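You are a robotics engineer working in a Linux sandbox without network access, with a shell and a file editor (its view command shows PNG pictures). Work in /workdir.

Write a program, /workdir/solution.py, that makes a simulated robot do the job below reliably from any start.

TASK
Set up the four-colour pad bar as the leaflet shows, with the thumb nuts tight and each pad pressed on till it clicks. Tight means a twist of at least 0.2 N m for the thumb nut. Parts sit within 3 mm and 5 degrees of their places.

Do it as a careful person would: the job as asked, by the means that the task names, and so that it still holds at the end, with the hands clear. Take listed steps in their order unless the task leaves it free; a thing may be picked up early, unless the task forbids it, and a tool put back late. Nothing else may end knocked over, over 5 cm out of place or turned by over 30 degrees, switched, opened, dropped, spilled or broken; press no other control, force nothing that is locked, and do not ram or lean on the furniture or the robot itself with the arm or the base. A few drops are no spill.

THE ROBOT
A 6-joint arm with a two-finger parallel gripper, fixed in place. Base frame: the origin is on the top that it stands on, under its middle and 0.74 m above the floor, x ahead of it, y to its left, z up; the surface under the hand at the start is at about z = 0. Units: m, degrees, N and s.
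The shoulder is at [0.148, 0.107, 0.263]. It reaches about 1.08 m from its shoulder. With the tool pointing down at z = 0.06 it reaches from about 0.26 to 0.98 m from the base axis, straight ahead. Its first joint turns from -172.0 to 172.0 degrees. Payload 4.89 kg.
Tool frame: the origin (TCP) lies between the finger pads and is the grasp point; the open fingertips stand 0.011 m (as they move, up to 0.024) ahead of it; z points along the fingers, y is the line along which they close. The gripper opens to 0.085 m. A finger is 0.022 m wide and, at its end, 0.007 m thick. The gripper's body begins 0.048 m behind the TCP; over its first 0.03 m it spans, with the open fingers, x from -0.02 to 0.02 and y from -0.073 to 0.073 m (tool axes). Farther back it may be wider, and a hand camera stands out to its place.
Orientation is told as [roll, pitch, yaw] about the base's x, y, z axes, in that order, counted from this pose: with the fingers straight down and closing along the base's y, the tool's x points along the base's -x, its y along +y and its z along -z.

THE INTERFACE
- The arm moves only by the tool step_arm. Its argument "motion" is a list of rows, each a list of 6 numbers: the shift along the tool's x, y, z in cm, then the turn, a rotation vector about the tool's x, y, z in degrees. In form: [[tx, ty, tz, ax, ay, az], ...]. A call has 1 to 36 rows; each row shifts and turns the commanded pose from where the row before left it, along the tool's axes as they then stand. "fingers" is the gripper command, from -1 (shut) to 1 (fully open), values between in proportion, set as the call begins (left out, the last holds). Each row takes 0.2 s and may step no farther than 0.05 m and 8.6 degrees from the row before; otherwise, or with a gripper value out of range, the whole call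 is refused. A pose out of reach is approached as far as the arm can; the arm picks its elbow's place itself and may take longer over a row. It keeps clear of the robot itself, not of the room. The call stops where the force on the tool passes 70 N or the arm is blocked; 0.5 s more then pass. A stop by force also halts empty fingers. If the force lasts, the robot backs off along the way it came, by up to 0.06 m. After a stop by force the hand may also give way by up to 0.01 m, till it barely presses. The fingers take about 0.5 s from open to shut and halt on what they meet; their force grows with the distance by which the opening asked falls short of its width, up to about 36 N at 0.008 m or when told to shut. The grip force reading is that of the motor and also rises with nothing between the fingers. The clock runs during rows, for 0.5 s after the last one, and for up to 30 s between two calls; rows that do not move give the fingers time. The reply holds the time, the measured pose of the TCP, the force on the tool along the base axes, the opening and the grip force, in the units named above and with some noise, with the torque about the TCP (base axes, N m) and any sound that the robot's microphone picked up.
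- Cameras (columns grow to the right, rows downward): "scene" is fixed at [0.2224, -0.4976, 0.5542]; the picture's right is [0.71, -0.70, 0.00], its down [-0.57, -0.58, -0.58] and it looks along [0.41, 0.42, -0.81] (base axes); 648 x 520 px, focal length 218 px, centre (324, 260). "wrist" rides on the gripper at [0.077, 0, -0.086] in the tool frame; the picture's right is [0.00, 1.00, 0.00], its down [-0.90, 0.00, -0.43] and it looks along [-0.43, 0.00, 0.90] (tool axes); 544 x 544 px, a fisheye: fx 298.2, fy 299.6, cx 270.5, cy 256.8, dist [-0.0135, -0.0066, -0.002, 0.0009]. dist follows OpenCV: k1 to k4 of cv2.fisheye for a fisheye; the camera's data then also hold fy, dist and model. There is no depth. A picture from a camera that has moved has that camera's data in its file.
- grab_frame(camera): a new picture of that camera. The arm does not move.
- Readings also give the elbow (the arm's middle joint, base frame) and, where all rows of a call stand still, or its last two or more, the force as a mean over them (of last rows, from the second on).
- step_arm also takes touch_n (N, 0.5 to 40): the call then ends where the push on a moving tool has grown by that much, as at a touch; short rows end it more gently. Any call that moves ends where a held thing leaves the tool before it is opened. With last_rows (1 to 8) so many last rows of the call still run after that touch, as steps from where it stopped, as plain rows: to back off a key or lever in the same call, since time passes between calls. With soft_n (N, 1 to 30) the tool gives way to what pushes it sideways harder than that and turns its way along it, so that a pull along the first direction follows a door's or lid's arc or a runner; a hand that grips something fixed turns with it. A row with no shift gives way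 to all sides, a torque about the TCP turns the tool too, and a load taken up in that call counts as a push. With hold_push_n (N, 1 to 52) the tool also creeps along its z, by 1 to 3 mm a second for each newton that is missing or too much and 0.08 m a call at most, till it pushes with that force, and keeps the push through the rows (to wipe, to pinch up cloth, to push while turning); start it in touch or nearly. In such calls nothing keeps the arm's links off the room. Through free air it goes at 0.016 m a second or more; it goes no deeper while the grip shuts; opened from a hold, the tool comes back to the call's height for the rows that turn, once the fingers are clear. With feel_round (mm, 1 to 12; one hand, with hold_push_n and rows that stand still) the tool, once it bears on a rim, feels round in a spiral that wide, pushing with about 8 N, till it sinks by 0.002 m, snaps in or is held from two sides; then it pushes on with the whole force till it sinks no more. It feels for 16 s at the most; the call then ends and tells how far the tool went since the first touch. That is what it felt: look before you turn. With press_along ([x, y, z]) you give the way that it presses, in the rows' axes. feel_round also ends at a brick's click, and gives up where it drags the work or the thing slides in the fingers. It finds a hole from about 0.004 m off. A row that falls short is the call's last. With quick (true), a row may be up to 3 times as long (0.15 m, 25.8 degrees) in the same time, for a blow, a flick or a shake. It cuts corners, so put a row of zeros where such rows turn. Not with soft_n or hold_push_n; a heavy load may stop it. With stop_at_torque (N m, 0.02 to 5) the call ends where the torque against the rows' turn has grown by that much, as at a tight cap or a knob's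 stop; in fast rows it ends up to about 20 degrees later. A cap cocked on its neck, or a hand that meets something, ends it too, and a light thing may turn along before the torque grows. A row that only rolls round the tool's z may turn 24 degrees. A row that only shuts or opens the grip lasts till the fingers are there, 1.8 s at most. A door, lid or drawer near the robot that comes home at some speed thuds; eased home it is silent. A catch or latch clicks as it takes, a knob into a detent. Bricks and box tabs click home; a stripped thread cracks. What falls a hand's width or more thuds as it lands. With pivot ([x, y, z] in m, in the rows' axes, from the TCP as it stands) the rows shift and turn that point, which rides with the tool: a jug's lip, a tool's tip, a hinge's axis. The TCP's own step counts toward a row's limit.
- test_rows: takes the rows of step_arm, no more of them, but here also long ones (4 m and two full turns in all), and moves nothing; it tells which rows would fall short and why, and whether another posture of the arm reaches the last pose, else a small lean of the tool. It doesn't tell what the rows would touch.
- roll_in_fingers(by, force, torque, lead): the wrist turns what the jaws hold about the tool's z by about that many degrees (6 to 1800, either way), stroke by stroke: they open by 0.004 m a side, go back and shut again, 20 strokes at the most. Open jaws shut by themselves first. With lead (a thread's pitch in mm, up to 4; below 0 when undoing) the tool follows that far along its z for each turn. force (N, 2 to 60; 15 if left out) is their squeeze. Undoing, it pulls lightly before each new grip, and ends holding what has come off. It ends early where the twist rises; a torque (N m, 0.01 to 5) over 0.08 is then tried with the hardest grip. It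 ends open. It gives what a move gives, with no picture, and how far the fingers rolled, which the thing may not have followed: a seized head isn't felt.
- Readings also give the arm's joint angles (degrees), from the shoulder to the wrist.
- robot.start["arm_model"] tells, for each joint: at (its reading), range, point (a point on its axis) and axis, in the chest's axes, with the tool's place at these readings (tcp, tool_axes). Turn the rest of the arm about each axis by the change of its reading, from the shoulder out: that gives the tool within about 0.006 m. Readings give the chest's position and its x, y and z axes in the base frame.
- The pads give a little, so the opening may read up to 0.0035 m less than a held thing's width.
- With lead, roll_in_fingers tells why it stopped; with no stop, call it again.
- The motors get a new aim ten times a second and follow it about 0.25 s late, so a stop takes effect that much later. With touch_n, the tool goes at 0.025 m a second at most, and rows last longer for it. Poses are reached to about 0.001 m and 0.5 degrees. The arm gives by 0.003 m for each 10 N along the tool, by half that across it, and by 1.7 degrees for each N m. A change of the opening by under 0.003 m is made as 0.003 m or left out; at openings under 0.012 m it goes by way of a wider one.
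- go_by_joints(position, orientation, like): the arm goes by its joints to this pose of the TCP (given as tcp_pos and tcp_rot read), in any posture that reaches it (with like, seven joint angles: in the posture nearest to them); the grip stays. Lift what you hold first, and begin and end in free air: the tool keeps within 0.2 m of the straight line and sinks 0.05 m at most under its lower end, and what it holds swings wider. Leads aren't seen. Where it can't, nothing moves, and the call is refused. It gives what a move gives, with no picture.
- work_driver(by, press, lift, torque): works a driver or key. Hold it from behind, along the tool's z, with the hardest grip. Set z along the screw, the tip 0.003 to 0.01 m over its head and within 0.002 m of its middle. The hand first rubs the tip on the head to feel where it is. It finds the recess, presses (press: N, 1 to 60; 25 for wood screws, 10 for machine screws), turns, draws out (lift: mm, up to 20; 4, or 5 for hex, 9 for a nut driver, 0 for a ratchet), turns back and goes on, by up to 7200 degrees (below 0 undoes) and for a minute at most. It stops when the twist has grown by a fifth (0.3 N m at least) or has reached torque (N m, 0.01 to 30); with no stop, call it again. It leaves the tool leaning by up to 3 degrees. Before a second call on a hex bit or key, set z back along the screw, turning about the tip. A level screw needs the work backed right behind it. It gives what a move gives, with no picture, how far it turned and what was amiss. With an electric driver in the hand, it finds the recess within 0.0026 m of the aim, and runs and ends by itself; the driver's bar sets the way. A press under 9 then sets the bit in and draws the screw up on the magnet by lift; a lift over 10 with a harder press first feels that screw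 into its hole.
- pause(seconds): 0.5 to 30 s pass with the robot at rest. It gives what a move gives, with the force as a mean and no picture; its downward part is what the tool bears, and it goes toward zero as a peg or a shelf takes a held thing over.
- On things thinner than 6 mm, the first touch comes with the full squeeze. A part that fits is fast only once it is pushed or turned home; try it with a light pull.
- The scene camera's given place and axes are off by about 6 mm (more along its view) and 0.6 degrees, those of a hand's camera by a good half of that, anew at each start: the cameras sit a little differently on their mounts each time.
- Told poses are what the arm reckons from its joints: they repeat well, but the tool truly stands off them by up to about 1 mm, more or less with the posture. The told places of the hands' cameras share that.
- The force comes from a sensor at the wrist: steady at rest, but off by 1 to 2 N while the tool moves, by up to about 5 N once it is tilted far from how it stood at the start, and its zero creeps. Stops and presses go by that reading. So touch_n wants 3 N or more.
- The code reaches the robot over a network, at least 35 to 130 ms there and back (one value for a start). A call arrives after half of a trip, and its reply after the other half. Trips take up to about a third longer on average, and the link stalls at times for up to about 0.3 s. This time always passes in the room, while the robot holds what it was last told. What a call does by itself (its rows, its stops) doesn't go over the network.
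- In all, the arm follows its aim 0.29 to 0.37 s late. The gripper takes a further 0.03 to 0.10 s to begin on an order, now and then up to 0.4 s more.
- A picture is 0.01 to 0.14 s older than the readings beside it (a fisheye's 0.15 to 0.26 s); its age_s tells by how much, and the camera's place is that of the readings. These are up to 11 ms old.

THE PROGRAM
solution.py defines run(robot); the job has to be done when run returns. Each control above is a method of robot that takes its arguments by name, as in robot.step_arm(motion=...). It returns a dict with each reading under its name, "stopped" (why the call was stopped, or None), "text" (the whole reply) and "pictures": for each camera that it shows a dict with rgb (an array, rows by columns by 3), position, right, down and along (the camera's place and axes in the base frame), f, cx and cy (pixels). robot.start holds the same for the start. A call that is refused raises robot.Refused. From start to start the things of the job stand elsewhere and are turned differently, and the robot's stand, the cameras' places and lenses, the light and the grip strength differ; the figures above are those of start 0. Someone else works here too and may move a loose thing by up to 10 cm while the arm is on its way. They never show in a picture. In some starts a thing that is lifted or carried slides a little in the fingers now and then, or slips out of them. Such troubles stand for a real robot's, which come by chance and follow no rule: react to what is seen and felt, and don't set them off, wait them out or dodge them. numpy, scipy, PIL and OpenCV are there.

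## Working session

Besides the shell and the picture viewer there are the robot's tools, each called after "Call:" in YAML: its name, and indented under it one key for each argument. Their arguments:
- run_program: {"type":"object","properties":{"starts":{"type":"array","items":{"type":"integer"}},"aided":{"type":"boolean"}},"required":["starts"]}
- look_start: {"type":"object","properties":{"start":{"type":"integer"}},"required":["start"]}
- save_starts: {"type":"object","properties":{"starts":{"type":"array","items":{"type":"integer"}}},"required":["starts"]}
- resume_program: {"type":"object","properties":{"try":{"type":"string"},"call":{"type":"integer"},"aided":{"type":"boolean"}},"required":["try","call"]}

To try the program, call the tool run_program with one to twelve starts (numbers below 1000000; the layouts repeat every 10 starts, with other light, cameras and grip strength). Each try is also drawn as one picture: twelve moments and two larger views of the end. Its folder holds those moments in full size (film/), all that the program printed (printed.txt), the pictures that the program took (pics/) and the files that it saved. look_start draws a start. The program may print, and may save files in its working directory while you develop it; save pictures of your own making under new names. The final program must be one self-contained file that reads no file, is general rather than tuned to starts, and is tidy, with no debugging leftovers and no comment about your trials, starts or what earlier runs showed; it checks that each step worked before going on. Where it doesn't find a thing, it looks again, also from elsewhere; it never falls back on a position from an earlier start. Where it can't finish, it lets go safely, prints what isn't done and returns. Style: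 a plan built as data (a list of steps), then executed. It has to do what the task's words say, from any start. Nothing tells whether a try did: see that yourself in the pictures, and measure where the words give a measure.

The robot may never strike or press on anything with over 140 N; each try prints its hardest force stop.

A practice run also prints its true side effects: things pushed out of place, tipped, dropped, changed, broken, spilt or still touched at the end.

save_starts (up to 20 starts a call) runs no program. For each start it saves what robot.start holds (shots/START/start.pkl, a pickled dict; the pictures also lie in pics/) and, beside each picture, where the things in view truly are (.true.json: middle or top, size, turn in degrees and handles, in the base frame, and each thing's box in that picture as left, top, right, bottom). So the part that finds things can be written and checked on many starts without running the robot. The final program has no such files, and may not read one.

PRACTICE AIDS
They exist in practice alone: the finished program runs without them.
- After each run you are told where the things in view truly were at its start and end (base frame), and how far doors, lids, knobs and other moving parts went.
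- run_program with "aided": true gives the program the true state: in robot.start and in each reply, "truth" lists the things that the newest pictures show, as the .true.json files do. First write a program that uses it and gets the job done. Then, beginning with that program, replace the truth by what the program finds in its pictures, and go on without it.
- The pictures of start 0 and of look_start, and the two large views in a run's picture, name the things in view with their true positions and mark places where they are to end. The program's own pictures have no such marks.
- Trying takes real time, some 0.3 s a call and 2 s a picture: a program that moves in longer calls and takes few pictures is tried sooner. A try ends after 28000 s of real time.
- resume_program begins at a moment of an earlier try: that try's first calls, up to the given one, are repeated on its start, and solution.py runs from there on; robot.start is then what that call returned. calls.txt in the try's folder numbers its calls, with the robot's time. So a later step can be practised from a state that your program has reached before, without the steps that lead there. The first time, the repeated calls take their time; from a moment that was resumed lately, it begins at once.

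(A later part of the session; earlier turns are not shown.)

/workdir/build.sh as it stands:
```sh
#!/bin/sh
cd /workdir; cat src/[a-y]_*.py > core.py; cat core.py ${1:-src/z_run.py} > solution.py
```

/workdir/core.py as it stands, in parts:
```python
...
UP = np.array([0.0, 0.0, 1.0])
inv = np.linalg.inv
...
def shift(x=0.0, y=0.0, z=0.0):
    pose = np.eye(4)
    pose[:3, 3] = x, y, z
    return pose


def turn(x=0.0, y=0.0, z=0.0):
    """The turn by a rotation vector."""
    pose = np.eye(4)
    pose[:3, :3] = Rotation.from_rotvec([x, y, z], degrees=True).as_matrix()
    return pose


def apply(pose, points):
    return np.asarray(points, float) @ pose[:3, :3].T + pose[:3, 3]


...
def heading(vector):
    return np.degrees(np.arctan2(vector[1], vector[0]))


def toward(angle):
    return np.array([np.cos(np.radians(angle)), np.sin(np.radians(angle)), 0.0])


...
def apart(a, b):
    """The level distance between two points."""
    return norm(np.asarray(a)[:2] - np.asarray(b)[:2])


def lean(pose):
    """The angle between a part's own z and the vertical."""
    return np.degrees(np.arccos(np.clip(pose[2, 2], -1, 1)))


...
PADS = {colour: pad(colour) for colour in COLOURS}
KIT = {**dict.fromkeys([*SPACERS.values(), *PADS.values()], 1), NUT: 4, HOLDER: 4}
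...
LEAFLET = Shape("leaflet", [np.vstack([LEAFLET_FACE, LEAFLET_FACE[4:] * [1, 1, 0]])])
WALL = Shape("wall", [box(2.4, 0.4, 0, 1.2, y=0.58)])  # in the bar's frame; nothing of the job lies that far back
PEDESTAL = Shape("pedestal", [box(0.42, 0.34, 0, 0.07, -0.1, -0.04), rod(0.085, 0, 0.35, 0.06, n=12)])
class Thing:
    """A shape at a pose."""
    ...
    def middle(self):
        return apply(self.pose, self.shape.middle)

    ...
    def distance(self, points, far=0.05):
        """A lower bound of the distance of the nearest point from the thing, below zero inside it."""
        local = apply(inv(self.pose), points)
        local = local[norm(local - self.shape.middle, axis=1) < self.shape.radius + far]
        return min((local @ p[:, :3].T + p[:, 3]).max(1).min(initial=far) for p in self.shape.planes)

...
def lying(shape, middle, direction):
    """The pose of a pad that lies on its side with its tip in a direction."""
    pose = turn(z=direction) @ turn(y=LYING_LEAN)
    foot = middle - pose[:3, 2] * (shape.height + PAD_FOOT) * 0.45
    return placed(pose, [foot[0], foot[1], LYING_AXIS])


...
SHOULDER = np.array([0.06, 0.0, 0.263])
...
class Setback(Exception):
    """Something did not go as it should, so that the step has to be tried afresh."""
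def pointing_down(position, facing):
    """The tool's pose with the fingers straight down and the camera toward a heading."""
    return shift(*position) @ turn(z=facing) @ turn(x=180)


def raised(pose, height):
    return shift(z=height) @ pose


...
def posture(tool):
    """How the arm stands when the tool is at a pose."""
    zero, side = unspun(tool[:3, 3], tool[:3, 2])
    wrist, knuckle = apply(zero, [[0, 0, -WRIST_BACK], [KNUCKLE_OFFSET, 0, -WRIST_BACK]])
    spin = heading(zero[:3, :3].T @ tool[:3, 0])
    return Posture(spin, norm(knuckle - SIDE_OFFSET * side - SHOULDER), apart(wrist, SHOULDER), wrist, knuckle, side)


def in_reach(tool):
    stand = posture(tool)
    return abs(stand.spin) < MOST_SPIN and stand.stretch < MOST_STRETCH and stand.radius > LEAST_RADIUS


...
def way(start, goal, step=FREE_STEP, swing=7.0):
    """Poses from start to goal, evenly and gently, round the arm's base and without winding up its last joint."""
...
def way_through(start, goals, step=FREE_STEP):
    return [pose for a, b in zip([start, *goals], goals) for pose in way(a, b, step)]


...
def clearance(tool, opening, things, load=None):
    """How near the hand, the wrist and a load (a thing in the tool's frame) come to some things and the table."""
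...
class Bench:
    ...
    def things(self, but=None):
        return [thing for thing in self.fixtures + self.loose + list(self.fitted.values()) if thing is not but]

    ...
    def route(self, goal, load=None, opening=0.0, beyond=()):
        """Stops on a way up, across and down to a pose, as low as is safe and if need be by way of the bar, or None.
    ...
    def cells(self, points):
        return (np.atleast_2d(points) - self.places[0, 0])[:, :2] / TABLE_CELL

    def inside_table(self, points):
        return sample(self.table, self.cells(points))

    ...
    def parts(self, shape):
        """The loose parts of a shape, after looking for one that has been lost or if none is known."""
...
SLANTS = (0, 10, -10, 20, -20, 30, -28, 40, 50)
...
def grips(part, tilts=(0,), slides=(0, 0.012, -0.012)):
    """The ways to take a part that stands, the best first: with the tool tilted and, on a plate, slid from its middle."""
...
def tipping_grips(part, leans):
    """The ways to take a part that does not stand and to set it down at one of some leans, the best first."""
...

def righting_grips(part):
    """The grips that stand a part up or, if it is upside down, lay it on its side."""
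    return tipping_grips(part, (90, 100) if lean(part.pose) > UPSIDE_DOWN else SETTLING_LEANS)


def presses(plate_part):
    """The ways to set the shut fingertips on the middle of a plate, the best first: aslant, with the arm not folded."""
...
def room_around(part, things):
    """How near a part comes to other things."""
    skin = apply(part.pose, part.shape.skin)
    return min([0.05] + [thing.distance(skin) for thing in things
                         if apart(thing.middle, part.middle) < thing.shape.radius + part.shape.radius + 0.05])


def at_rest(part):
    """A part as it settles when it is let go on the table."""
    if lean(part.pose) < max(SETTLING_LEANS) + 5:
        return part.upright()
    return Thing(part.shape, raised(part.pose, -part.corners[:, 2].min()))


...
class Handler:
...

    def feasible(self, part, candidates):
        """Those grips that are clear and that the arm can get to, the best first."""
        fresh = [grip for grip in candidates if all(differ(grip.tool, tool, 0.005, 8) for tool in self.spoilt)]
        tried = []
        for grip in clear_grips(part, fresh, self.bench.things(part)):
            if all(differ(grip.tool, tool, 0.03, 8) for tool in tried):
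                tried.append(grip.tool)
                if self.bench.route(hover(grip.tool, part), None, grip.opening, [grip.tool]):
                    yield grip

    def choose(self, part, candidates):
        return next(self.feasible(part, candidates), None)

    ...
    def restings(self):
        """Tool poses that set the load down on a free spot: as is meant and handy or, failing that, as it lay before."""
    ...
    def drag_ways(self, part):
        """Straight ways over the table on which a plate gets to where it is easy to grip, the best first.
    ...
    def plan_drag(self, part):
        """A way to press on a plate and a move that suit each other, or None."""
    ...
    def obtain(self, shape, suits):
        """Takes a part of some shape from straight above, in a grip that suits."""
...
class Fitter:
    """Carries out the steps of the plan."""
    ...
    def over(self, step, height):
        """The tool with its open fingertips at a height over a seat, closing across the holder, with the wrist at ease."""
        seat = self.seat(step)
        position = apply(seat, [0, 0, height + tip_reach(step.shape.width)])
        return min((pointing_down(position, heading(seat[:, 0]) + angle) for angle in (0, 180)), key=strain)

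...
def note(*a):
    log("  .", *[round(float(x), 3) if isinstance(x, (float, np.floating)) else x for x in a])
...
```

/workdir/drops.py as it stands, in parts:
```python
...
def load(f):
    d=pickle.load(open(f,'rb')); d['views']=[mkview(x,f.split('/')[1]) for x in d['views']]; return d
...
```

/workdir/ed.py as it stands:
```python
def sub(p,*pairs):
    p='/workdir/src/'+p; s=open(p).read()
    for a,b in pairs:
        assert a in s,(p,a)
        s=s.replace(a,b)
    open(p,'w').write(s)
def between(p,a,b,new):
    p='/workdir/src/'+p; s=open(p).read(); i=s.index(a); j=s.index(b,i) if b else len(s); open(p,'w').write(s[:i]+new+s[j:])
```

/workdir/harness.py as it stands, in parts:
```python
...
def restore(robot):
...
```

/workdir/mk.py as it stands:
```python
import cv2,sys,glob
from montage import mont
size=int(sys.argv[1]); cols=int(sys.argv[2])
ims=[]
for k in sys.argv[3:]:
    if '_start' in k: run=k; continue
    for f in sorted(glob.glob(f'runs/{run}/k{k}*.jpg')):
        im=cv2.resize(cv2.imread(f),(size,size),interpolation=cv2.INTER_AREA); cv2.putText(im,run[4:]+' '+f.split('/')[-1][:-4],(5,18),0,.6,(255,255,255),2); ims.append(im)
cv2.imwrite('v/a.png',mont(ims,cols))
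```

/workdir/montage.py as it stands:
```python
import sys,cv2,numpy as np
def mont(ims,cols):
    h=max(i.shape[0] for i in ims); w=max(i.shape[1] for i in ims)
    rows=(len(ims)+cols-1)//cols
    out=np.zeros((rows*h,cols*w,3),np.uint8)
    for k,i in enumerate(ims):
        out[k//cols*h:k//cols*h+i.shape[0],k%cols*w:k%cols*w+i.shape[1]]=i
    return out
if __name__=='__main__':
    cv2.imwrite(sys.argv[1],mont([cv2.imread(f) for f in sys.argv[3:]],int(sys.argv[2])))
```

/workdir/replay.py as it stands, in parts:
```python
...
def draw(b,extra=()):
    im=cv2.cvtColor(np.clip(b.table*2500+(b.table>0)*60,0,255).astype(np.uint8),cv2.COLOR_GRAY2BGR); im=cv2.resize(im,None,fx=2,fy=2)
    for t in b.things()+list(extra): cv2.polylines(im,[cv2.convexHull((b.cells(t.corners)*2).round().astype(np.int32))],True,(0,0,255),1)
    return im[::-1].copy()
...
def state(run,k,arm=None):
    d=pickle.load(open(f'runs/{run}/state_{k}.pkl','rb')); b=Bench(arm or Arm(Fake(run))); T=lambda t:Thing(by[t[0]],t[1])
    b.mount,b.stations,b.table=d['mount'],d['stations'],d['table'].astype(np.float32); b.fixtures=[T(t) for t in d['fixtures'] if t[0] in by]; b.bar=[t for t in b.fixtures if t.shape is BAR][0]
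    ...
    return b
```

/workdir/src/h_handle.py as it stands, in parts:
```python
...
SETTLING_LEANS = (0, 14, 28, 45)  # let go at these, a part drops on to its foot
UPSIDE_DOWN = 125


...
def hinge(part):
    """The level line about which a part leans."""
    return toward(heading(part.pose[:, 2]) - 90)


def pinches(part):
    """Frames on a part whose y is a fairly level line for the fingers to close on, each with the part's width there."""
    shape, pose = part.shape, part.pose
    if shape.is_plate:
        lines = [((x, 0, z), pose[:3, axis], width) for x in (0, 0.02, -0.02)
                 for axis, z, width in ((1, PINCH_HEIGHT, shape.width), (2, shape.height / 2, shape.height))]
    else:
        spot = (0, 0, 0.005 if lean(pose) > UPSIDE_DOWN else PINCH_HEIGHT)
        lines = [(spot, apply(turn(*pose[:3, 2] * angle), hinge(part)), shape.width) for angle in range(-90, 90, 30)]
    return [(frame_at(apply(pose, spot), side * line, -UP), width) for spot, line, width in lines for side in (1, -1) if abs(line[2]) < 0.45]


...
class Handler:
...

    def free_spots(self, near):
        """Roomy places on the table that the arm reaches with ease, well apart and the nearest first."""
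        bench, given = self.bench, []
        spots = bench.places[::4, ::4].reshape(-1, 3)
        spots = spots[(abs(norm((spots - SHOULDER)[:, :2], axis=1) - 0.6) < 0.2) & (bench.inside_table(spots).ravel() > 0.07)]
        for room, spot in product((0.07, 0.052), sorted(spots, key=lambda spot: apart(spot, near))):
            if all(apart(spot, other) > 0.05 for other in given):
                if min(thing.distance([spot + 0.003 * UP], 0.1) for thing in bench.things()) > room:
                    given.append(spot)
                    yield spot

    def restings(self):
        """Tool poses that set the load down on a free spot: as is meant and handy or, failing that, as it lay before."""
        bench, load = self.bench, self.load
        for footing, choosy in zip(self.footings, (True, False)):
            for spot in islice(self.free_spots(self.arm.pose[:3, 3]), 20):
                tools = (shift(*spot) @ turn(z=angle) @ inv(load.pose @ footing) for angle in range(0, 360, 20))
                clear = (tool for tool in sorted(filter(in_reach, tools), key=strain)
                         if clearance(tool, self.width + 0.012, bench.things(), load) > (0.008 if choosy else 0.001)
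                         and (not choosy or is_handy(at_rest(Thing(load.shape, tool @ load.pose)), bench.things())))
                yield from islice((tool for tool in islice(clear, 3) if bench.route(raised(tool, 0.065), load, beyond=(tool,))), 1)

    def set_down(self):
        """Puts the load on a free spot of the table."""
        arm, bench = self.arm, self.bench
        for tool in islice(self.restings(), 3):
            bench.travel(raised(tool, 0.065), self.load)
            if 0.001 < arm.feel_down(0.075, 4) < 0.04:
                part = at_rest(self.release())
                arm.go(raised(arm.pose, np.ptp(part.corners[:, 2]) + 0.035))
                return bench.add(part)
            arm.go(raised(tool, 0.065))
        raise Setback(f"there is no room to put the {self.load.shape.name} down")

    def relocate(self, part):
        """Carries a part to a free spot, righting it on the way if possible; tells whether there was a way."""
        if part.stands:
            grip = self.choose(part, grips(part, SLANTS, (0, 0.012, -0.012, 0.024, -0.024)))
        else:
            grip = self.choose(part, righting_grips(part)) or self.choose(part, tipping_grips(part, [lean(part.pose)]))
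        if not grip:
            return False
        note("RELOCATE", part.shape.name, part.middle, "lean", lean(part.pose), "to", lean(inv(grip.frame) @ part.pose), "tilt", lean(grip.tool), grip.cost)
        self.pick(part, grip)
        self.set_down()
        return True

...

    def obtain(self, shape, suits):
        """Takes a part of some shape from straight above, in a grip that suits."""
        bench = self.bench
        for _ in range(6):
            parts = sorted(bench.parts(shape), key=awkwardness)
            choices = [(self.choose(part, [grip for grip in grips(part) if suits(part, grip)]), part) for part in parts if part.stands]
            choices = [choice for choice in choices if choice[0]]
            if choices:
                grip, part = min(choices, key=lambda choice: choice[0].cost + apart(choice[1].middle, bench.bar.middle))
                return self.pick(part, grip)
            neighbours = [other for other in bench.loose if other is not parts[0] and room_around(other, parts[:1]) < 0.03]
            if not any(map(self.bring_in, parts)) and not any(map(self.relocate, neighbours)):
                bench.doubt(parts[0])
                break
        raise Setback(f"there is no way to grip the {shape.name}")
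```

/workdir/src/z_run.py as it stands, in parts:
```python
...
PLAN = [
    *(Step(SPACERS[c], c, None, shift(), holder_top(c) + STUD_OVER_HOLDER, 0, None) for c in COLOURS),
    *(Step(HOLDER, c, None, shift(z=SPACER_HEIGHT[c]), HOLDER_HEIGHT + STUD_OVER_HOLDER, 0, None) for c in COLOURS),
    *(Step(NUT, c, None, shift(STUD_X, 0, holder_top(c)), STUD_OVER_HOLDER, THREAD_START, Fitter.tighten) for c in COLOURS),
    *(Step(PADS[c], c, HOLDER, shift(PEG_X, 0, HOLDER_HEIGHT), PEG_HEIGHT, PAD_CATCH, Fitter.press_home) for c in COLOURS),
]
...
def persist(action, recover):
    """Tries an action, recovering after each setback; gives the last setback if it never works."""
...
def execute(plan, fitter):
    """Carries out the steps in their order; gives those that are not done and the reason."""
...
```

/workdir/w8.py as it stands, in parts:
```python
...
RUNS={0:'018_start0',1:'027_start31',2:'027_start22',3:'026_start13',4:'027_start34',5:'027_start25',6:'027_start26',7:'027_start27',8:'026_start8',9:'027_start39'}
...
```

View /workdir/v/a.png

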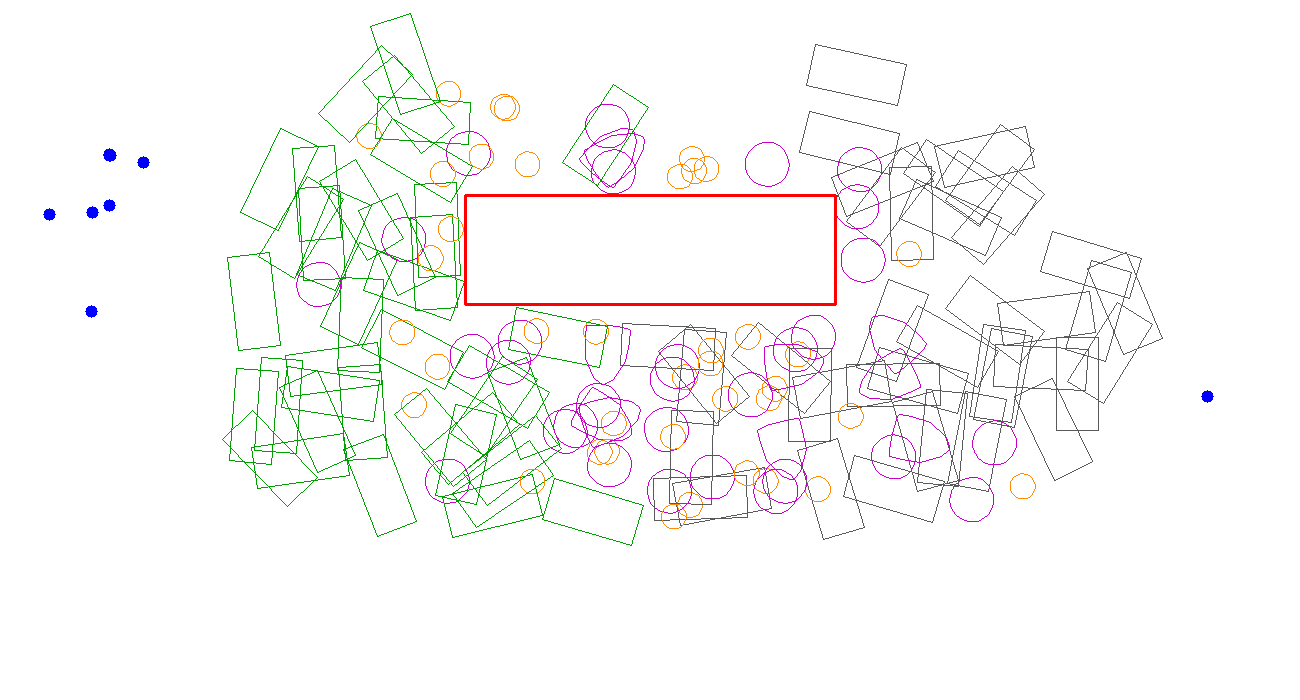

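```bash
cd /workdir && cat > w9.py <<'EOF'
from w8 import *
import core, sys
core.log=lambda *a:None
exec(open('src/z_run.py').read())
def scatter(b,rng):
    b.loose=[]
    for shape,n in KIT.items():
        for _ in range(n):
            while True:
                lo,hi={'spacer':(-.40,0),'holder':(0,.48)}.get(shape.kind,(-.34,.38))
                p=apply(b.bar.pose,[rng.uniform(lo,hi),rng.uniform(-.27,.19),0]); p[2]=0
                pose=lying(shape,p,rng.uniform(0,360)) if shape is PADS['green'] else shift(*p)@turn(z=rng.uniform(0,360))
                t=Thing(shape,pose)
                if not .17<apart(p,SHOULDER)<1.03 or b.inside_table(p).item()<.04: continue
                if room_around(t,b.loose)<.016 or room_around(t,[b.bar])<.002 or room_around(t,[f for f in b.fixtures if f.shape in(LEAFLET,PEDESTAL)])<.01: continue
                if b.bar.distance([p+.003*UP])<0.01 or any(o.distance([p+.003*UP])<0 for o in b.loose): continue
                b.loose.append(t); break
class Mock(Handler):
    events=None
    def pick(s,part,grip):
        s.width,s.footings=grip.width,inv(part.pose)@[grip.frame,shift(*part.middle[:2])]
        s.bench.loose.remove(part); s.load=Thing(part.shape,inv(grip.tool)@part.pose); s.arm.pose=raised(grip.tool,.02); s.arm.gap=grip.width
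        s.last=(part.shape.name,180-round(lean(grip.tool)),round(lean(part.pose)))
    def set_down(s):
        tool=next(s.restings(),None)
        if tool is None: raise Setback('no room')
        part=at_rest(Thing(s.load.shape,tool@s.load.pose)); s.bench.loose.append(part); s.load=None; s.arm.pose=raised(tool,.07); s.events.append(('R',*s.last,round(lean(part.pose))))
    def drag(s,part):
        plan=s.plan_drag(part)
        if plan: part.pose=shift(*plan[1])@part.pose; s.arm.pose=raised(shift(*plan[1])@plan[0].tool,.05); s.events.append(('D',part.shape.name))
        return bool(plan)
def ok(tool):
    st=posture(tool); return abs(st.spin)<172 and st.stretch<.815 and st.radius>.2
def trial(seed,show=False):
    rng=np.random.default_rng(seed); b=state(RUNS[seed%10],0); b.fixtures.append(Thing(WALL,b.bar.pose)); scatter(b,rng); a=b.arm
    a.can_go=lambda *g: all(map(ok,way_through(a.pose,g))); a.pose=pointing_down(b.bar.middle+.2*UP,0); a.gap=.085
    f=Fitter(a,b); h=f.handler=Mock(a,b); h.events=[]; t0=time.process_time()
    def doubt(p): b.culprit=p
    b.doubt=doubt
    for n,step in enumerate(PLAN):
        seat=f.seat(step)
        for attempt in range(2):
            try:
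                h.obtain(step.shape,lambda part,grip: not step.shape.is_plate or in_reach(seat@inv(part.pose)@grip.tool))
                if not step.shape.is_plate: seat=seat@turn(z=heading(f.over(step,0)[:,0])-heading((seat@inv(h.load.pose))[:,0]))
                goal=raised(seat@inv(h.load.pose),step.entry+.025)
                if not b.route(goal,h.load): raise Setback('no route')
                a.pose=goal; h.load=None; b.fitted[step.shape,step.colour]=Thing(step.shape,seat); break
            except Setback as e:
                err=e; h.events.append(('S',str(e)))
                if h.load: h.set_down()
                a.pose=pointing_down(b.bar.middle+.2*UP,0); a.gap=.085
        else:
            ps=[p for p in b.loose if p.shape is step.shape]
            print(seed,'FAIL',n,err,[(apply(inv(b.bar.pose),p.middle)[:2].round(3).tolist(),round(apart(p.middle,SHOULDER),2),round(lean(p.pose))) for p in ps],h.events[-4:],flush=True)
            im=draw(b); cv2.imwrite(f'v/syn_{seed}.png',im); return b,h,step
    print(seed,'ok',len(h.events),[e for e in h.events if e[0]=='S'],round(time.process_time()-t0),flush=True)
if __name__=='__main__':
    for s in eval(sys.argv[1]): trial(s)
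EOF
export OMP_NUM_THREADS=1 OPENBLAS_NUM_THREADS=1; (timeout 560 python w9.py "range(0,200,2)" > syn_a.txt 2>&1 &) ; timeout 560 python w9.py "range(1,200,2)" > syn_b.txt 2>&1; cat syn_a.txt syn_b.txt | grep -c ok;  cat syn_a.txt syn_b.txt | grep -v "ok [0-9]* \[\]" | cut -c1-330
```

```text
122
26 FAIL 7 there is no way to grip the holder [([0.442, -0.117], np.float64(1.0), 0)] [('R', 'holder', 0, 0, 0), ('R', 'holder', 20, 0, 0), ('S', 'there is no way to grip the holder'), ('S', 'there is no way to grip the holder')]
32 FAIL 7 there is no way to grip the holder [([0.381, -0.259], np.float64(0.97), 0)] [('R', 'red spacer', 10, 0, 0), ('R', 'holder', 10, 0, 0), ('S', 'there is no way to grip the holder'), ('S', 'there is no way to grip the holder')]
40 FAIL 12 there is no way to grip the green pad [([-0.064, -0.072], np.float64(0.51), 97)] [('R', 'nut', 10, 0, 0), ('R', 'blue pad', 10, 0, 0), ('S', 'there is no way to grip the green pad'), ('S', 'there is no way to grip the green pad')]
46 FAIL 7 there is no way to grip the holder [([0.47, 0.041], np.float64(1.01), 0)] [('D', 'holder'), ('S', 'there is no way to grip the holder'), ('S', 'there is no way to grip the holder')]
66 FAIL 7 there is no way to grip the holder [([0.413, 0.181], np.float64(0.96), 0)] [('R', 'blue spacer', 50, 0, 0), ('D', 'holder'), ('S', 'there is no way to grip the holder'), ('S', 'there is no way to grip the holder')]
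80 FAIL 7 there is no way to grip the holder [([0.46, 0.081], np.float64(1.02), 0)] [('R', 'red spacer', 20, 0, 0), ('R', 'yellow spacer', 10, 0, 0), ('S', 'there is no way to grip the holder'), ('S', 'there is no way to grip the holder')]
86 FAIL 7 there is no way to grip the holder [([0.47, 0.033], np.float64(1.01), 0)] [('R', 'holder', 20, 0, 0), ('S', 'there is no way to grip the holder'), ('S', 'there is no way to grip the holder')]
94 FAIL 7 there is no way to grip the holder [([0.449, -0.112], np.float64(1.01), 0)] [('R', 'holder', 20, 0, 0), ('D', 'holder'), ('S', 'there is no way to grip the holder'), ('S', 'there is no way to grip the holder')]
110 FAIL 7 there is no way to grip the holder [([0.407, -0.212], np.float64(1.0), 0)] [('R', 'red spacer', 40, 0, 0), ('R', 'holder', 20, 0, 0), ('S', 'there is no way to grip the holder'), ('S', 'there is no way to grip the holder')]
116 FAIL 7 there is no way to grip the holder [([0.444, -0.115], np.float64(1.01), 0)] [('D', 'holder'), ('R', 'holder', 20, 0, 0), ('S', 'there is no way to grip the holder'), ('S', 'there is no way to grip the holder')]
120 FAIL 7 there is no way to grip the holder [([0.422, 0.044], np.float64(0.98), 0)] [('R', 'yellow spacer', 30, 0, 0), ('R', 'holder', 20, 0, 0), ('S', 'there is no way to grip the holder'), ('S', 'there is no way to grip the holder')]
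132 FAIL 7 there is no way to grip the holder [([0.471, 0.066], np.float64(1.01), 0)] [('R', 'green spacer', 40, 0, 0), ('S', 'there is no way to grip the holder'), ('S', 'there is no way to grip the holder')]
1 FAIL 7 there is no way to grip the holder [([0.466, 0.086], np.float64(1.01), 0)] [('R', 'holder', 28, 0, 0), ('R', 'holder', 40, 0, 0), ('S', 'there is no way to grip the holder'), ('S', 'there is no way to grip the holder')]
21 FAIL 6 there is no way to grip the holder [([0.318, -0.25], np.float64(0.92), 0), ([0.473, -0.072], np.float64(1.03), 0)] [('D', 'holder'), ('R', 'holder', 30, 0, 0), ('S', 'there is no way to grip the holder'), ('S', 'there is no way to grip the holder')]
29 FAIL 12 there is no way to grip the green pad [([0.368, 0.129], np.float64(0.94), 97)] [('R', 'holder', 20, 0, 0), ('R', 'holder', 28, 0, 0), ('S', 'there is no way to grip the green pad'), ('S', 'there is no way to grip the green pad')]
39 FAIL 7 there is no way to grip the holder [([0.471, -0.06], np.float64(1.03), 0)] [('R', 'red spacer', 10, 0, 0), ('D', 'holder'), ('S', 'there is no way to grip the holder'), ('S', 'there is no way to grip the holder')]
61 FAIL 7 there is no way to grip the holder [([0.356, -0.233], np.float64(0.95), 0)] [('R', 'yellow spacer', 30, 0, 0), ('D', 'holder'), ('S', 'there is no way to grip the holder'), ('S', 'there is no way to grip the holder')]
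71 FAIL 12 there is no way to grip the green pad [([0.104, 0.089], np.float64(0.64), 97)] [('R', 'yellow spacer', 20, 0, 0), ('R', 'holder', 40, 0, 0), ('S', 'there is no way to grip the green pad'), ('S', 'there is no way to grip the green pad')]
87 FAIL 7 there is no way to grip the holder [([0.445, 0.147], np.float64(0.99), 0)] [('R', 'blue spacer', 28, 0, 0), ('R', 'yellow spacer', 30, 0, 0), ('S', 'there is no way to grip the holder'), ('S', 'there is no way to grip the holder')]
99 FAIL 7 there is no way to grip the holder [([0.425, 0.171], np.float64(1.01), 0)] [('R', 'green spacer', 10, 0, 0), ('R', 'holder', 30, 0, 0), ('S', 'there is no way to grip the holder'), ('S', 'there is no way to grip the holder')]
135 FAIL 12 there is no way to grip the green pad [([0.36, 0.066], np.float64(0.96), 97)] [('R', 'blue spacer', 10, 0, 0), ('R', 'holder', 40, 0, 0), ('S', 'there is no way to grip the green pad'), ('S', 'there is no way to grip the green pad')]
139 FAIL 7 there is no way to grip the holder [([0.423, 0.06], np.float64(0.99), 0)] [('R', 'yellow spacer', 30, 0, 0), ('R', 'holder', 28, 0, 0), ('S', 'there is no way to grip the holder'), ('S', 'there is no way to grip the holder')]
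```

```bash
cd /workdir && cat > w10.py <<'EOF'
from w9 import *
from montage import mont
ims=[]
for s in eval(sys.argv[1]):
    r=trial(s)
    if not r: continue
    b,h,step=r
    for p in [p for p in b.loose if p.shape is step.shape]:
        if p.shape.is_plate:
            pr=presses(p); gs=grips(p,SLANTS,(0,.012,-.012,.024,-.024))
            print('    grips',len(gs),'presses',len(pr),'feasible',len(list(islice(h.feasible(p,pr),20))),'ways',len(h.drag_ways(p)),'room',round(room_around(p,b.things(p)),3),'inside',b.inside_table(p.middle))
        else:
            g1,g2=righting_grips(p),tipping_grips(p,[lean(p.pose)])
            print('    righting',len(g1),'as is',len(g2),'best clearance',max([clearance(g.tool,g.opening,b.things(p)) for g in g2],default=None))
    im=draw(b); c=b.cells(p.middle)[0]*2; cv2.circle(im,(int(c[0]),im.shape[0]-int(c[1])),25,(0,255,0),1); cv2.putText(im,str(s),(70,90),0,1,(255,255,0),2); ims.append(im[60:580,60:580])
cv2.imwrite('v/a.png',mont(ims,4))
EOF
export OMP_NUM_THREADS=1 OPENBLAS_NUM_THREADS=1; python w10.py "[26,32,40,46,66,94,110,120,21,29,61,71]" 2>&1 | cut -c1-150
```

```text
26 FAIL 7 there is no way to grip the holder [([0.442, -0.117], np.float64(1.0), 0)] [('R', 'holder', 0, 0, 0), ('R', 'holder', 20, 0, 0), ('S', 'ther
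    grips 0 presses 40 feasible 19 ways 0 room 0.05 inside [0.19]
32 FAIL 7 there is no way to grip the holder [([0.381, -0.259], np.float64(0.97), 0)] [('R', 'red spacer', 10, 0, 0), ('R', 'holder', 10, 0, 0), ('S',
    grips 0 presses 64 feasible 20 ways 0 room 0.05 inside [0.05]
40 FAIL 12 there is no way to grip the green pad [([-0.064, -0.072], np.float64(0.51), 97)] [('R', 'nut', 10, 0, 0), ('R', 'blue pad', 10, 0, 0), ('S'
    righting 206 as is 340 best clearance -0.008822050249839307
46 FAIL 7 there is no way to grip the holder [([0.47, 0.041], np.float64(1.01), 0)] [('D', 'holder'), ('S', 'there is no way to grip the holder'), ('S
    grips 0 presses 34 feasible 8 ways 0 room 0.039 inside [0.2]
66 FAIL 7 there is no way to grip the holder [([0.413, 0.181], np.float64(0.96), 0)] [('R', 'blue spacer', 50, 0, 0), ('D', 'holder'), ('S', 'there is
    grips 38 presses 76 feasible 13 ways 0 room 0.05 inside [0.1]
94 FAIL 7 there is no way to grip the holder [([0.449, -0.112], np.float64(1.01), 0)] [('R', 'holder', 20, 0, 0), ('D', 'holder'), ('S', 'there is no 
    grips 0 presses 34 feasible 19 ways 0 room 0.05 inside [0.19]
110 FAIL 7 there is no way to grip the holder [([0.407, -0.212], np.float64(1.0), 0)] [('R', 'red spacer', 40, 0, 0), ('R', 'holder', 20, 0, 0), ('S',
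    grips 0 presses 46 feasible 20 ways 0 room 0.048 inside [0.09]
120 FAIL 7 there is no way to grip the holder [([0.422, 0.044], np.float64(0.98), 0)] [('R', 'yellow spacer', 30, 0, 0), ('R', 'holder', 20, 0, 0), ('
    grips 0 presses 56 feasible 20 ways 0 room 0.05 inside [0.24]
21 FAIL 6 there is no way to grip the holder [([0.318, -0.25], np.float64(0.92), 0), ([0.473, -0.072], np.float64(1.03), 0)] [('D', 'holder'), ('R', '
    grips 0 presses 90 feasible 20 ways 0 room 0.05 inside [0.06]
    grips 0 presses 26 feasible 10 ways 0 room 0.05 inside [0.23]
29 FAIL 12 there is no way to grip the green pad [([0.368, 0.129], np.float64(0.94), 97)] [('R', 'holder', 20, 0, 0), ('R', 'holder', 28, 0, 0), ('S',
    righting 0 as is 0 best clearance None
61 FAIL 7 there is no way to grip the holder [([0.356, -0.233], np.float64(0.95), 0)] [('R', 'yellow spacer', 30, 0, 0), ('D', 'holder'), ('S', 'there
    grips 0 presses 80 feasible 20 ways 0 room 0.033 inside [0.07]
71 FAIL 12 there is no way to grip the green pad [([0.104, 0.089], np.float64(0.64), 97)] [('R', 'yellow spacer', 20, 0, 0), ('R', 'holder', 40, 0, 0)
    righting 120 as is 176 best clearance -0.0007160830373748178
```

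View /workdir/v/a.png

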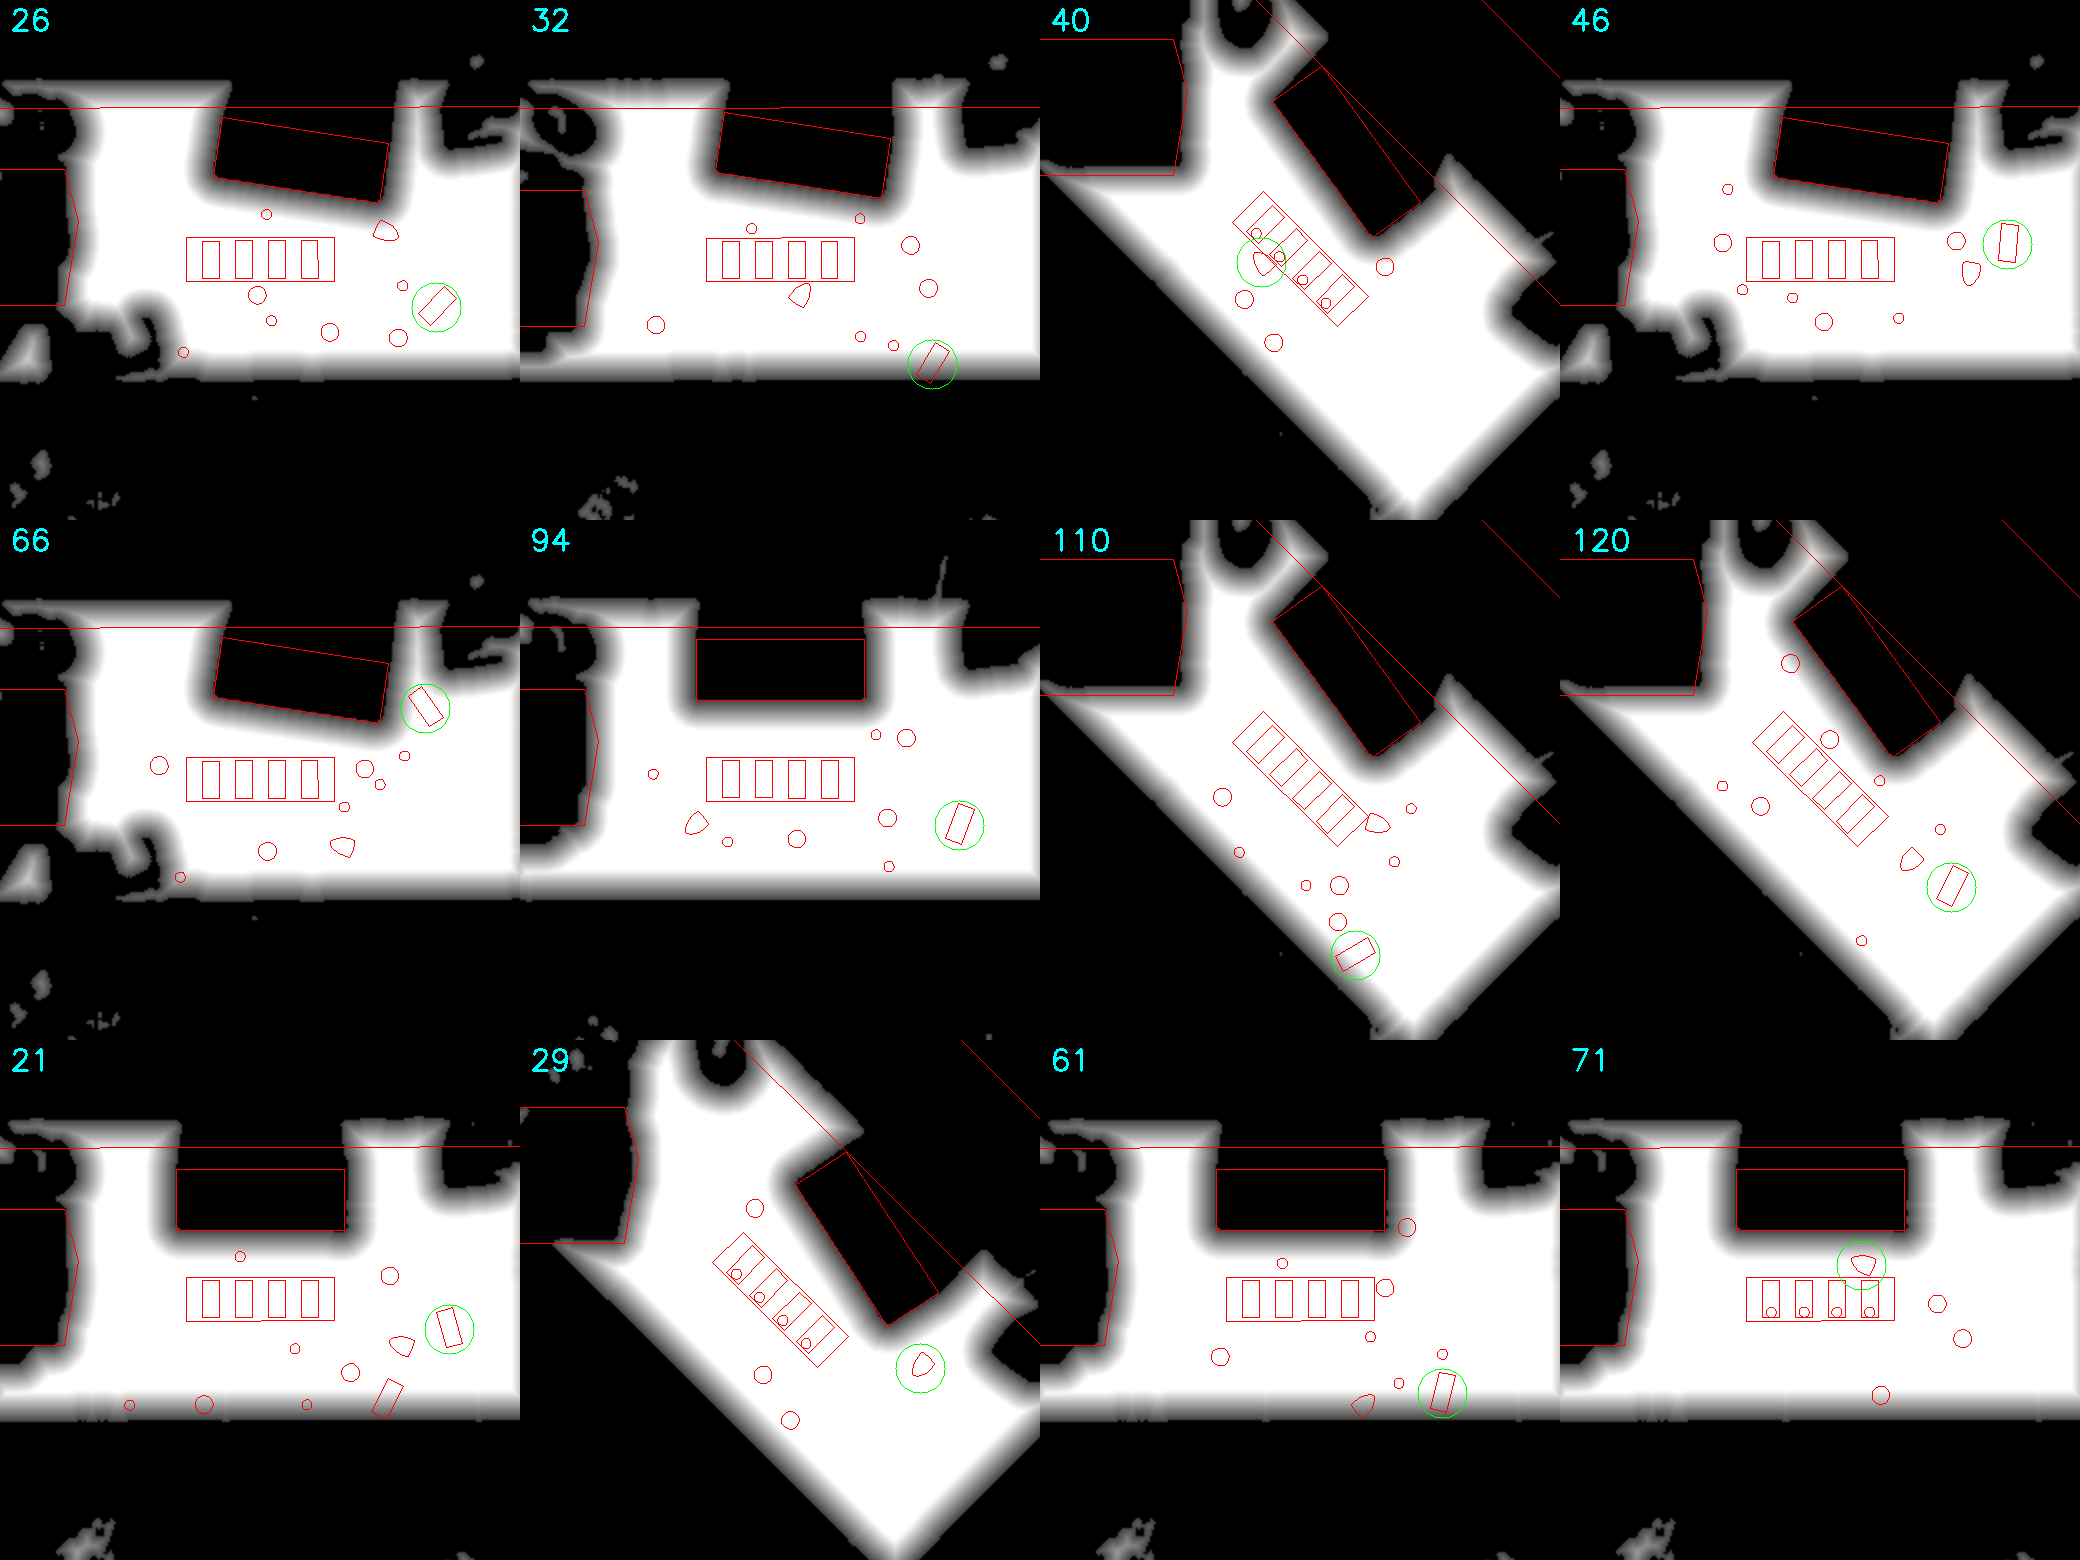

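```bash
cd /workdir && python - <<'EOF'
from ed import *
sub('h_handle.py',
('''        lines = [(spot, apply(turn(*pose[:3, 2] * angle), hinge(part)), shape.width) for angle in range(-90, 90, 30)]
''','''        lines = [(spot, apply(turn(*pose[:3, 2] * angle), hinge(part)), shape.width) for angle in range(-90, 90, 30)]
        lines.append((shape.middle, pose[:3, 2], shape.height))
'''),
('''    def free_spots(self, near):
        """Roomy places on the table that the arm reaches with ease, well apart and the nearest first."""
        bench, given = self.bench, []
''','''    def free_spots(self, shun):
        """Roomy places on the table that the arm reaches with ease: well apart, near the hand and away from some parts."""
        def trouble(spot):
            return apart(spot, self.arm.pose[:3, 3]) + 10 * sum(max(ELBOW_ROOM + 0.05 - apart(spot, part.middle), 0) for part in shun)

        bench, given = self.bench, []
'''),
('''        for room, spot in product((0.07, 0.052), sorted(spots, key=lambda spot: apart(spot, near))):
''','''        for room, spot in product((0.07, 0.052), sorted(spots, key=trouble)):
'''),
('def restings(self):','def restings(self, shun):'),
('self.free_spots(self.arm.pose[:3, 3])','self.free_spots(shun)'),
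('def set_down(self):','def set_down(self, shun=()):'),
('islice(self.restings(), 3)','islice(self.restings(shun), 3)'),
('def relocate(self, part):','def relocate(self, part, shun=()):'),
('''        self.pick(part, grip)
        self.set_down()
''','''        self.pick(part, grip)
        self.set_down(shun)
'''),
('''UPSIDE_DOWN = 125
''','''UPSIDE_DOWN, ELBOW_ROOM = 125, 0.24
'''),
('''    def obtain(self, shape, suits):
''','''    def make_room(self, part):
        """Carries off the nearest of the parts that hem one in, those toward the arm first; tells whether there was a way."""
        before = part.middle + 0.06 * toward(heading(SHOULDER - part.middle))
        others = [other for other in self.bench.loose if other is not part and apart(other.middle, part.middle) < ELBOW_ROOM]
        return any(self.relocate(other, [part]) for other in sorted(others, key=lambda other: apart(other.middle, before)))

    def obtain(self, shape, suits):
'''),
('''            neighbours = [other for other in bench.loose if other is not parts[0] and room_around(other, parts[:1]) < 0.03]
            if not any(map(self.bring_in, parts)) and not any(map(self.relocate, neighbours)):
''','''            if not any(map(self.bring_in, parts)) and not self.make_room(parts[0]):
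'''))
EOF
./build.sh; sed -i 's/def set_down(s):/def set_down(s,shun=()):/; s/s.restings(),None/s.restings(shun),None/' w9.py
export OMP_NUM_THREADS=1 OPENBLAS_NUM_THREADS=1; (python w9.py "[26,32,40,46,66,80,86,94,110,116,120]" > syn_a.txt 2>&1 &) ; python w9.py "[132,1,21,29,39,61,71,87,99,135,139]" > syn_b.txt 2>&1; sleep 20; cat syn_a.txt syn_b.txt | cut -c1-330
```

```text
26 ok 8 [] 10
32 ok 7 [] 8
40 ok 5 [] 9
46 ok 4 [] 8
66 ok 8 [] 11
80 ok 6 [] 8
86 ok 5 [] 7
94 ok 8 [] 8
110 ok 5 [] 8
116 ok 7 [] 8
120 ok 5 [] 7
132 ok 4 [] 9
1 ok 6 [] 8
21 ok 7 [] 10
29 ok 4 [] 8
39 ok 6 [] 8
61 ok 6 [] 8
71 ok 5 [] 9
87 ok 6 [] 9
99 ok 6 [] 8
135 ok 3 [] 7
139 ok 6 [] 8
```

```bash
cd /workdir && cp core.py core_syn.py && mkdir -p syn && cp core.py replay.py w8.py w9.py syn/ && mkdir -p syn/src && cp src/z_run.py syn/src/ && ln -sfn ../runs syn/runs && ln -sfn ../v syn/v && (cd syn; OMP_NUM_THREADS=1 OPENBLAS_NUM_THREADS=1 nohup python w9.py "range(200,520)" > ../syn_c.txt 2>&1 &) ; cat > b4.py <<'EOF'

def run(robot):
    arm, bench = restore(robot)
    fitter = Fitter(arm, bench); h = fitter.handler
    for low, high in ((0, 10), (25, 40), (45, 60)):
        def act():
            part = bench.parts(PADS["green"])[0]
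            if part.stands: return
            grip = h.choose(part, [g for g in tipping_grips(part, [lean(part.pose)]) if g.width > 0.05 and low <= 180 - lean(g.tool) <= high])
            note("AXIAL", lean(part.pose), lean(grip.tool), grip.cost, grip.opening)
            h.pick(part, grip); h.set_down()
        persist(act, fitter.free_hand)
    print(execute(PLAN[:0], fitter))
EOF
python harness.py 027_start34 0 b4.py
```

```text
t 89.4 call ['56', '89.4', 's', 'step_arm']
```

Call:
resume_program:
  try: "027_start34"
  call: 56

```text
start 34: the program ran to its end; ended at 230 s after 75 calls; force stops 0; side effects: none; picture: runs/029_start34/film.png
truly, at the start (base frame, m): spacer block middle [0.555, 0.021, 0.004], turned -33.0 degrees; pad holder middle [0.673, -0.341, 0.009], turned 100.0 degrees; spacer block middle [0.22, -0.303, 0.01], turned 44.0 degrees; pad holder middle [0.844, -0.334, 0.009], turned 74.0 degrees; spacer block middle [0.384, -0.107, 0.006], turned 3.0 degrees; pad holder middle [1.061, -0.197, 0.009], turned -32.0 degrees; spacer block middle [0.474, -0.253, 0.008], turned -159.0 degrees; pad holder middle [0.833, -0.023, 0.009], turned 112.0 degrees; thumb nut middle [0.388, -0.212, 0.007], turned 156.0 degrees; silicone pad middle [0.836, -0.225, 0.02], turned -153.0 degrees; thumb nut middle [0.453, 0.049, 0.007], turned -34.0 degrees; silicone pad middle [0.945, -0.287, 0.022], turned -157.0 degrees; thumb nut middle [0.564, -0.268, 0.007], turned -79.0 degrees; silicone pad middle [0.269, -0.129, 0.026], turned 1.0 degrees; thumb nut middle [0.431, -0.001, 0.007], turned -81.0 degrees; silicone pad middle [0.627, -0.211, 0.024], turned -92.0 degrees
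truly, at the end (base frame, m): spacer block middle [0.555, 0.021, 0.004], turned -33.0 degrees; pad holder middle [0.673, -0.341, 0.009], turned 100.0 degrees; spacer block middle [0.22, -0.303, 0.01], turned 44.0 degrees; pad holder middle [0.844, -0.334, 0.009], turned 74.0 degrees; spacer block middle [0.384, -0.107, 0.006], turned 3.0 degrees; pad holder middle [1.061, -0.197, 0.009], turned -32.0 degrees; spacer block middle [0.474, -0.253, 0.008], turned -159.0 degrees; pad holder middle [0.833, -0.023, 0.009], turned 112.0 degrees; thumb nut middle [0.388, -0.212, 0.007], turned 156.0 degrees; silicone pad middle [0.738, -0.234, 0.02], turned -44.0 degrees; thumb nut middle [0.453, 0.049, 0.007], turned -34.0 degrees; silicone pad middle [0.945, -0.287, 0.022], turned -157.0 degrees; thumb nut middle [0.564, -0.268, 0.007], turned -79.0 degrees; silicone pad middle [0.269, -0.129, 0.026], turned 1.0 degrees; thumb nut middle [0.431, -0.001, 0.007], turned -81.0 degrees; silicone pad middle [0.627, -0.211, 0.024], turned -92.0 degrees
([], None)
```

```bash
cd /workdir && cut -c1-190 runs/029_start34/log.txt; ./build.sh; python mk.py 500 3 029_start34 '*_grip'
```

```text
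  . AXIAL 97.0 173.0 -0.077 0.072
  . gripped [ 1.24 -0.05  0.59] 0.513 0.981 0.051
    t116 [0.7382, -0.2363, 0.0317] F [0.  0.2 1.1] T [-0.06, -0.03, 0.01] gap 0.0507 18.1 {'touch_n': 4} TOUCH
  . any way up green pad [ 746.52 -239.89   19.36] 96.612 1.948
  . AXIAL 96.612 151.292 0.867 0.072
  . look yellow pad [ 0.2  -0.49  0.  ] 0.863 1.0
  . gripped [-0.08 -1.37  0.46] 0.653 0.98 0.051
    t177 [0.742, -0.2378, 0.0298] F [0.4 0.2 0.6] T [-0.06, 0.05, 0.06] gap 0.0511 17.5 {'touch_n': 4} TOUCH
  . any way up green pad [ 737.69 -233.83   19.15] 96.604 1.92
  . SETBACK Traceback (most recent call last):
  File "solution.py", line 1746, in persist
    action()
    ~~~~~~^^
  File "solution.py", line 1788, in act
    note("AXIAL", lean(part.pose), lean(grip.tool), grip.cost, grip.opening)
                                        ^^^^^^^^^
AttributeError: 'NoneType' object has no attribute 'tool'

  . SETBACK Traceback (most recent call last):
  File "solution.py", line 1746, in persist
    action()
    ~~~~~~^^
  File "solution.py", line 1788, in act
    note("AXIAL", lean(part.pose), lean(grip.tool), grip.cost, grip.opening)
                                        ^^^^^^^^^
AttributeError: 'NoneType' object has no attribute 'tool'

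  . SETBACK Traceback (most recent call last):
  File "solution.py", line 1746, in persist
    action()
    ~~~~~~^^
  File "solution.py", line 1788, in act
    note("AXIAL", lean(part.pose), lean(grip.tool), grip.cost, grip.opening)
                                        ^^^^^^^^^
AttributeError: 'NoneType' object has no attribute 'tool'

  . SETBACK Traceback (most recent call last):
  File "solution.py", line 1746, in persist
    action()
    ~~~~~~^^
  File "solution.py", line 1788, in act
    note("AXIAL", lean(part.pose), lean(grip.tool), grip.cost, grip.opening)
                                        ^^^^^^^^^
AttributeError: 'NoneType' object has no attribute 'tool'

  . SETBACK Traceback (most recent call last):
  File "solution.py", line 1746, in persist
    action()
    ~~~~~~^^
  File "solution.py", line 1788, in act
    note("AXIAL", lean(part.pose), lean(grip.tool), grip.cost, grip.opening)
                                        ^^^^^^^^^
AttributeError: 'NoneType' object has no attribute 'tool'

  . SETBACK Traceback (most recent call last):
  File "solution.py", line 1746, in persist
    action()
    ~~~~~~^^
  File "solution.py", line 1788, in act
    note("AXIAL", lean(part.pose), lean(grip.tool), grip.cost, grip.opening)
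                                        ^^^^^^^^^
AttributeError: 'NoneType' object has no attribute 'tool'

  . SETBACK Traceback (most recent call last):
  File "solution.py", line 1746, in persist
    action()
    ~~~~~~^^
  File "solution.py", line 1788, in act
    note("AXIAL", lean(part.pose), lean(grip.tool), grip.cost, grip.opening)
                                        ^^^^^^^^^
AttributeError: 'NoneType' object has no attribute 'tool'

  . SETBACK Traceback (most recent call last):
  File "solution.py", line 1746, in persist
    action()
    ~~~~~~^^
  File "solution.py", line 1788, in act
    note("AXIAL", lean(part.pose), lean(grip.tool), grip.cost, grip.opening)
                                        ^^^^^^^^^
AttributeError: 'NoneType' object has no attribute 'tool'
```

View /workdir/v/a.png

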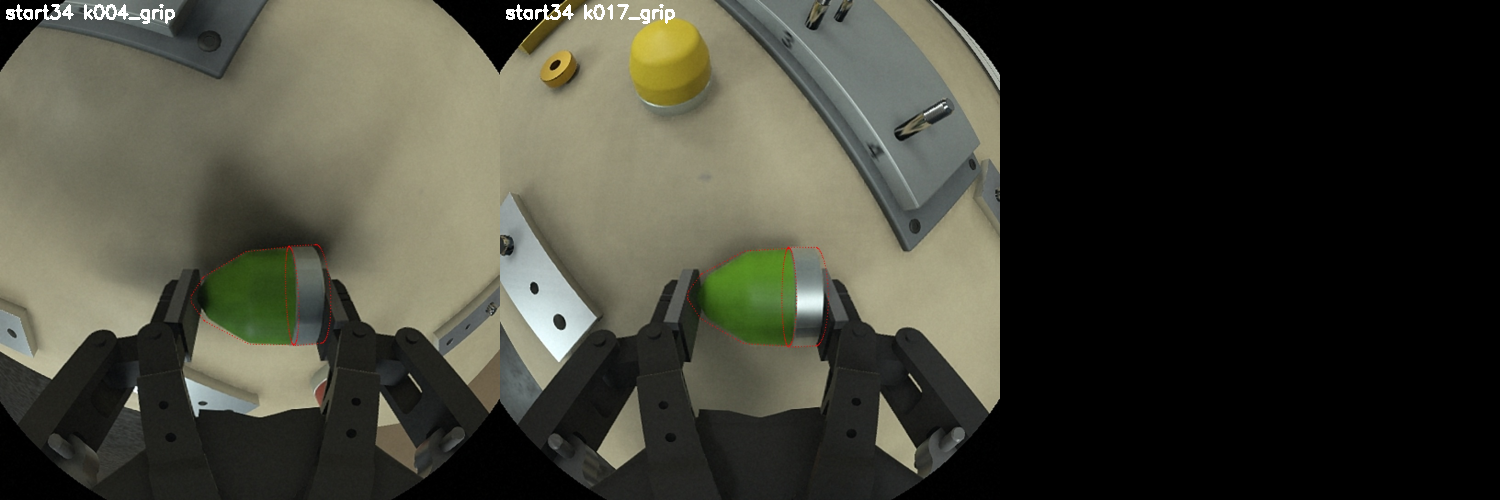

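```bash
cd /workdir && sleep 560; wc -l syn_c.txt; grep -v "ok [0-9]* \[\]" syn_c.txt | cut -c1-330
```

```text
101 syn_c.txt
273 FAIL 0 there is no way to grip the green spacer [([-0.323, 0.103], np.float64(0.18), 0)] [('R', 'red spacer', 10, 0, 0), ('S', 'there is no way to grip the green spacer'), ('S', 'there is no way to grip the green spacer')]
```

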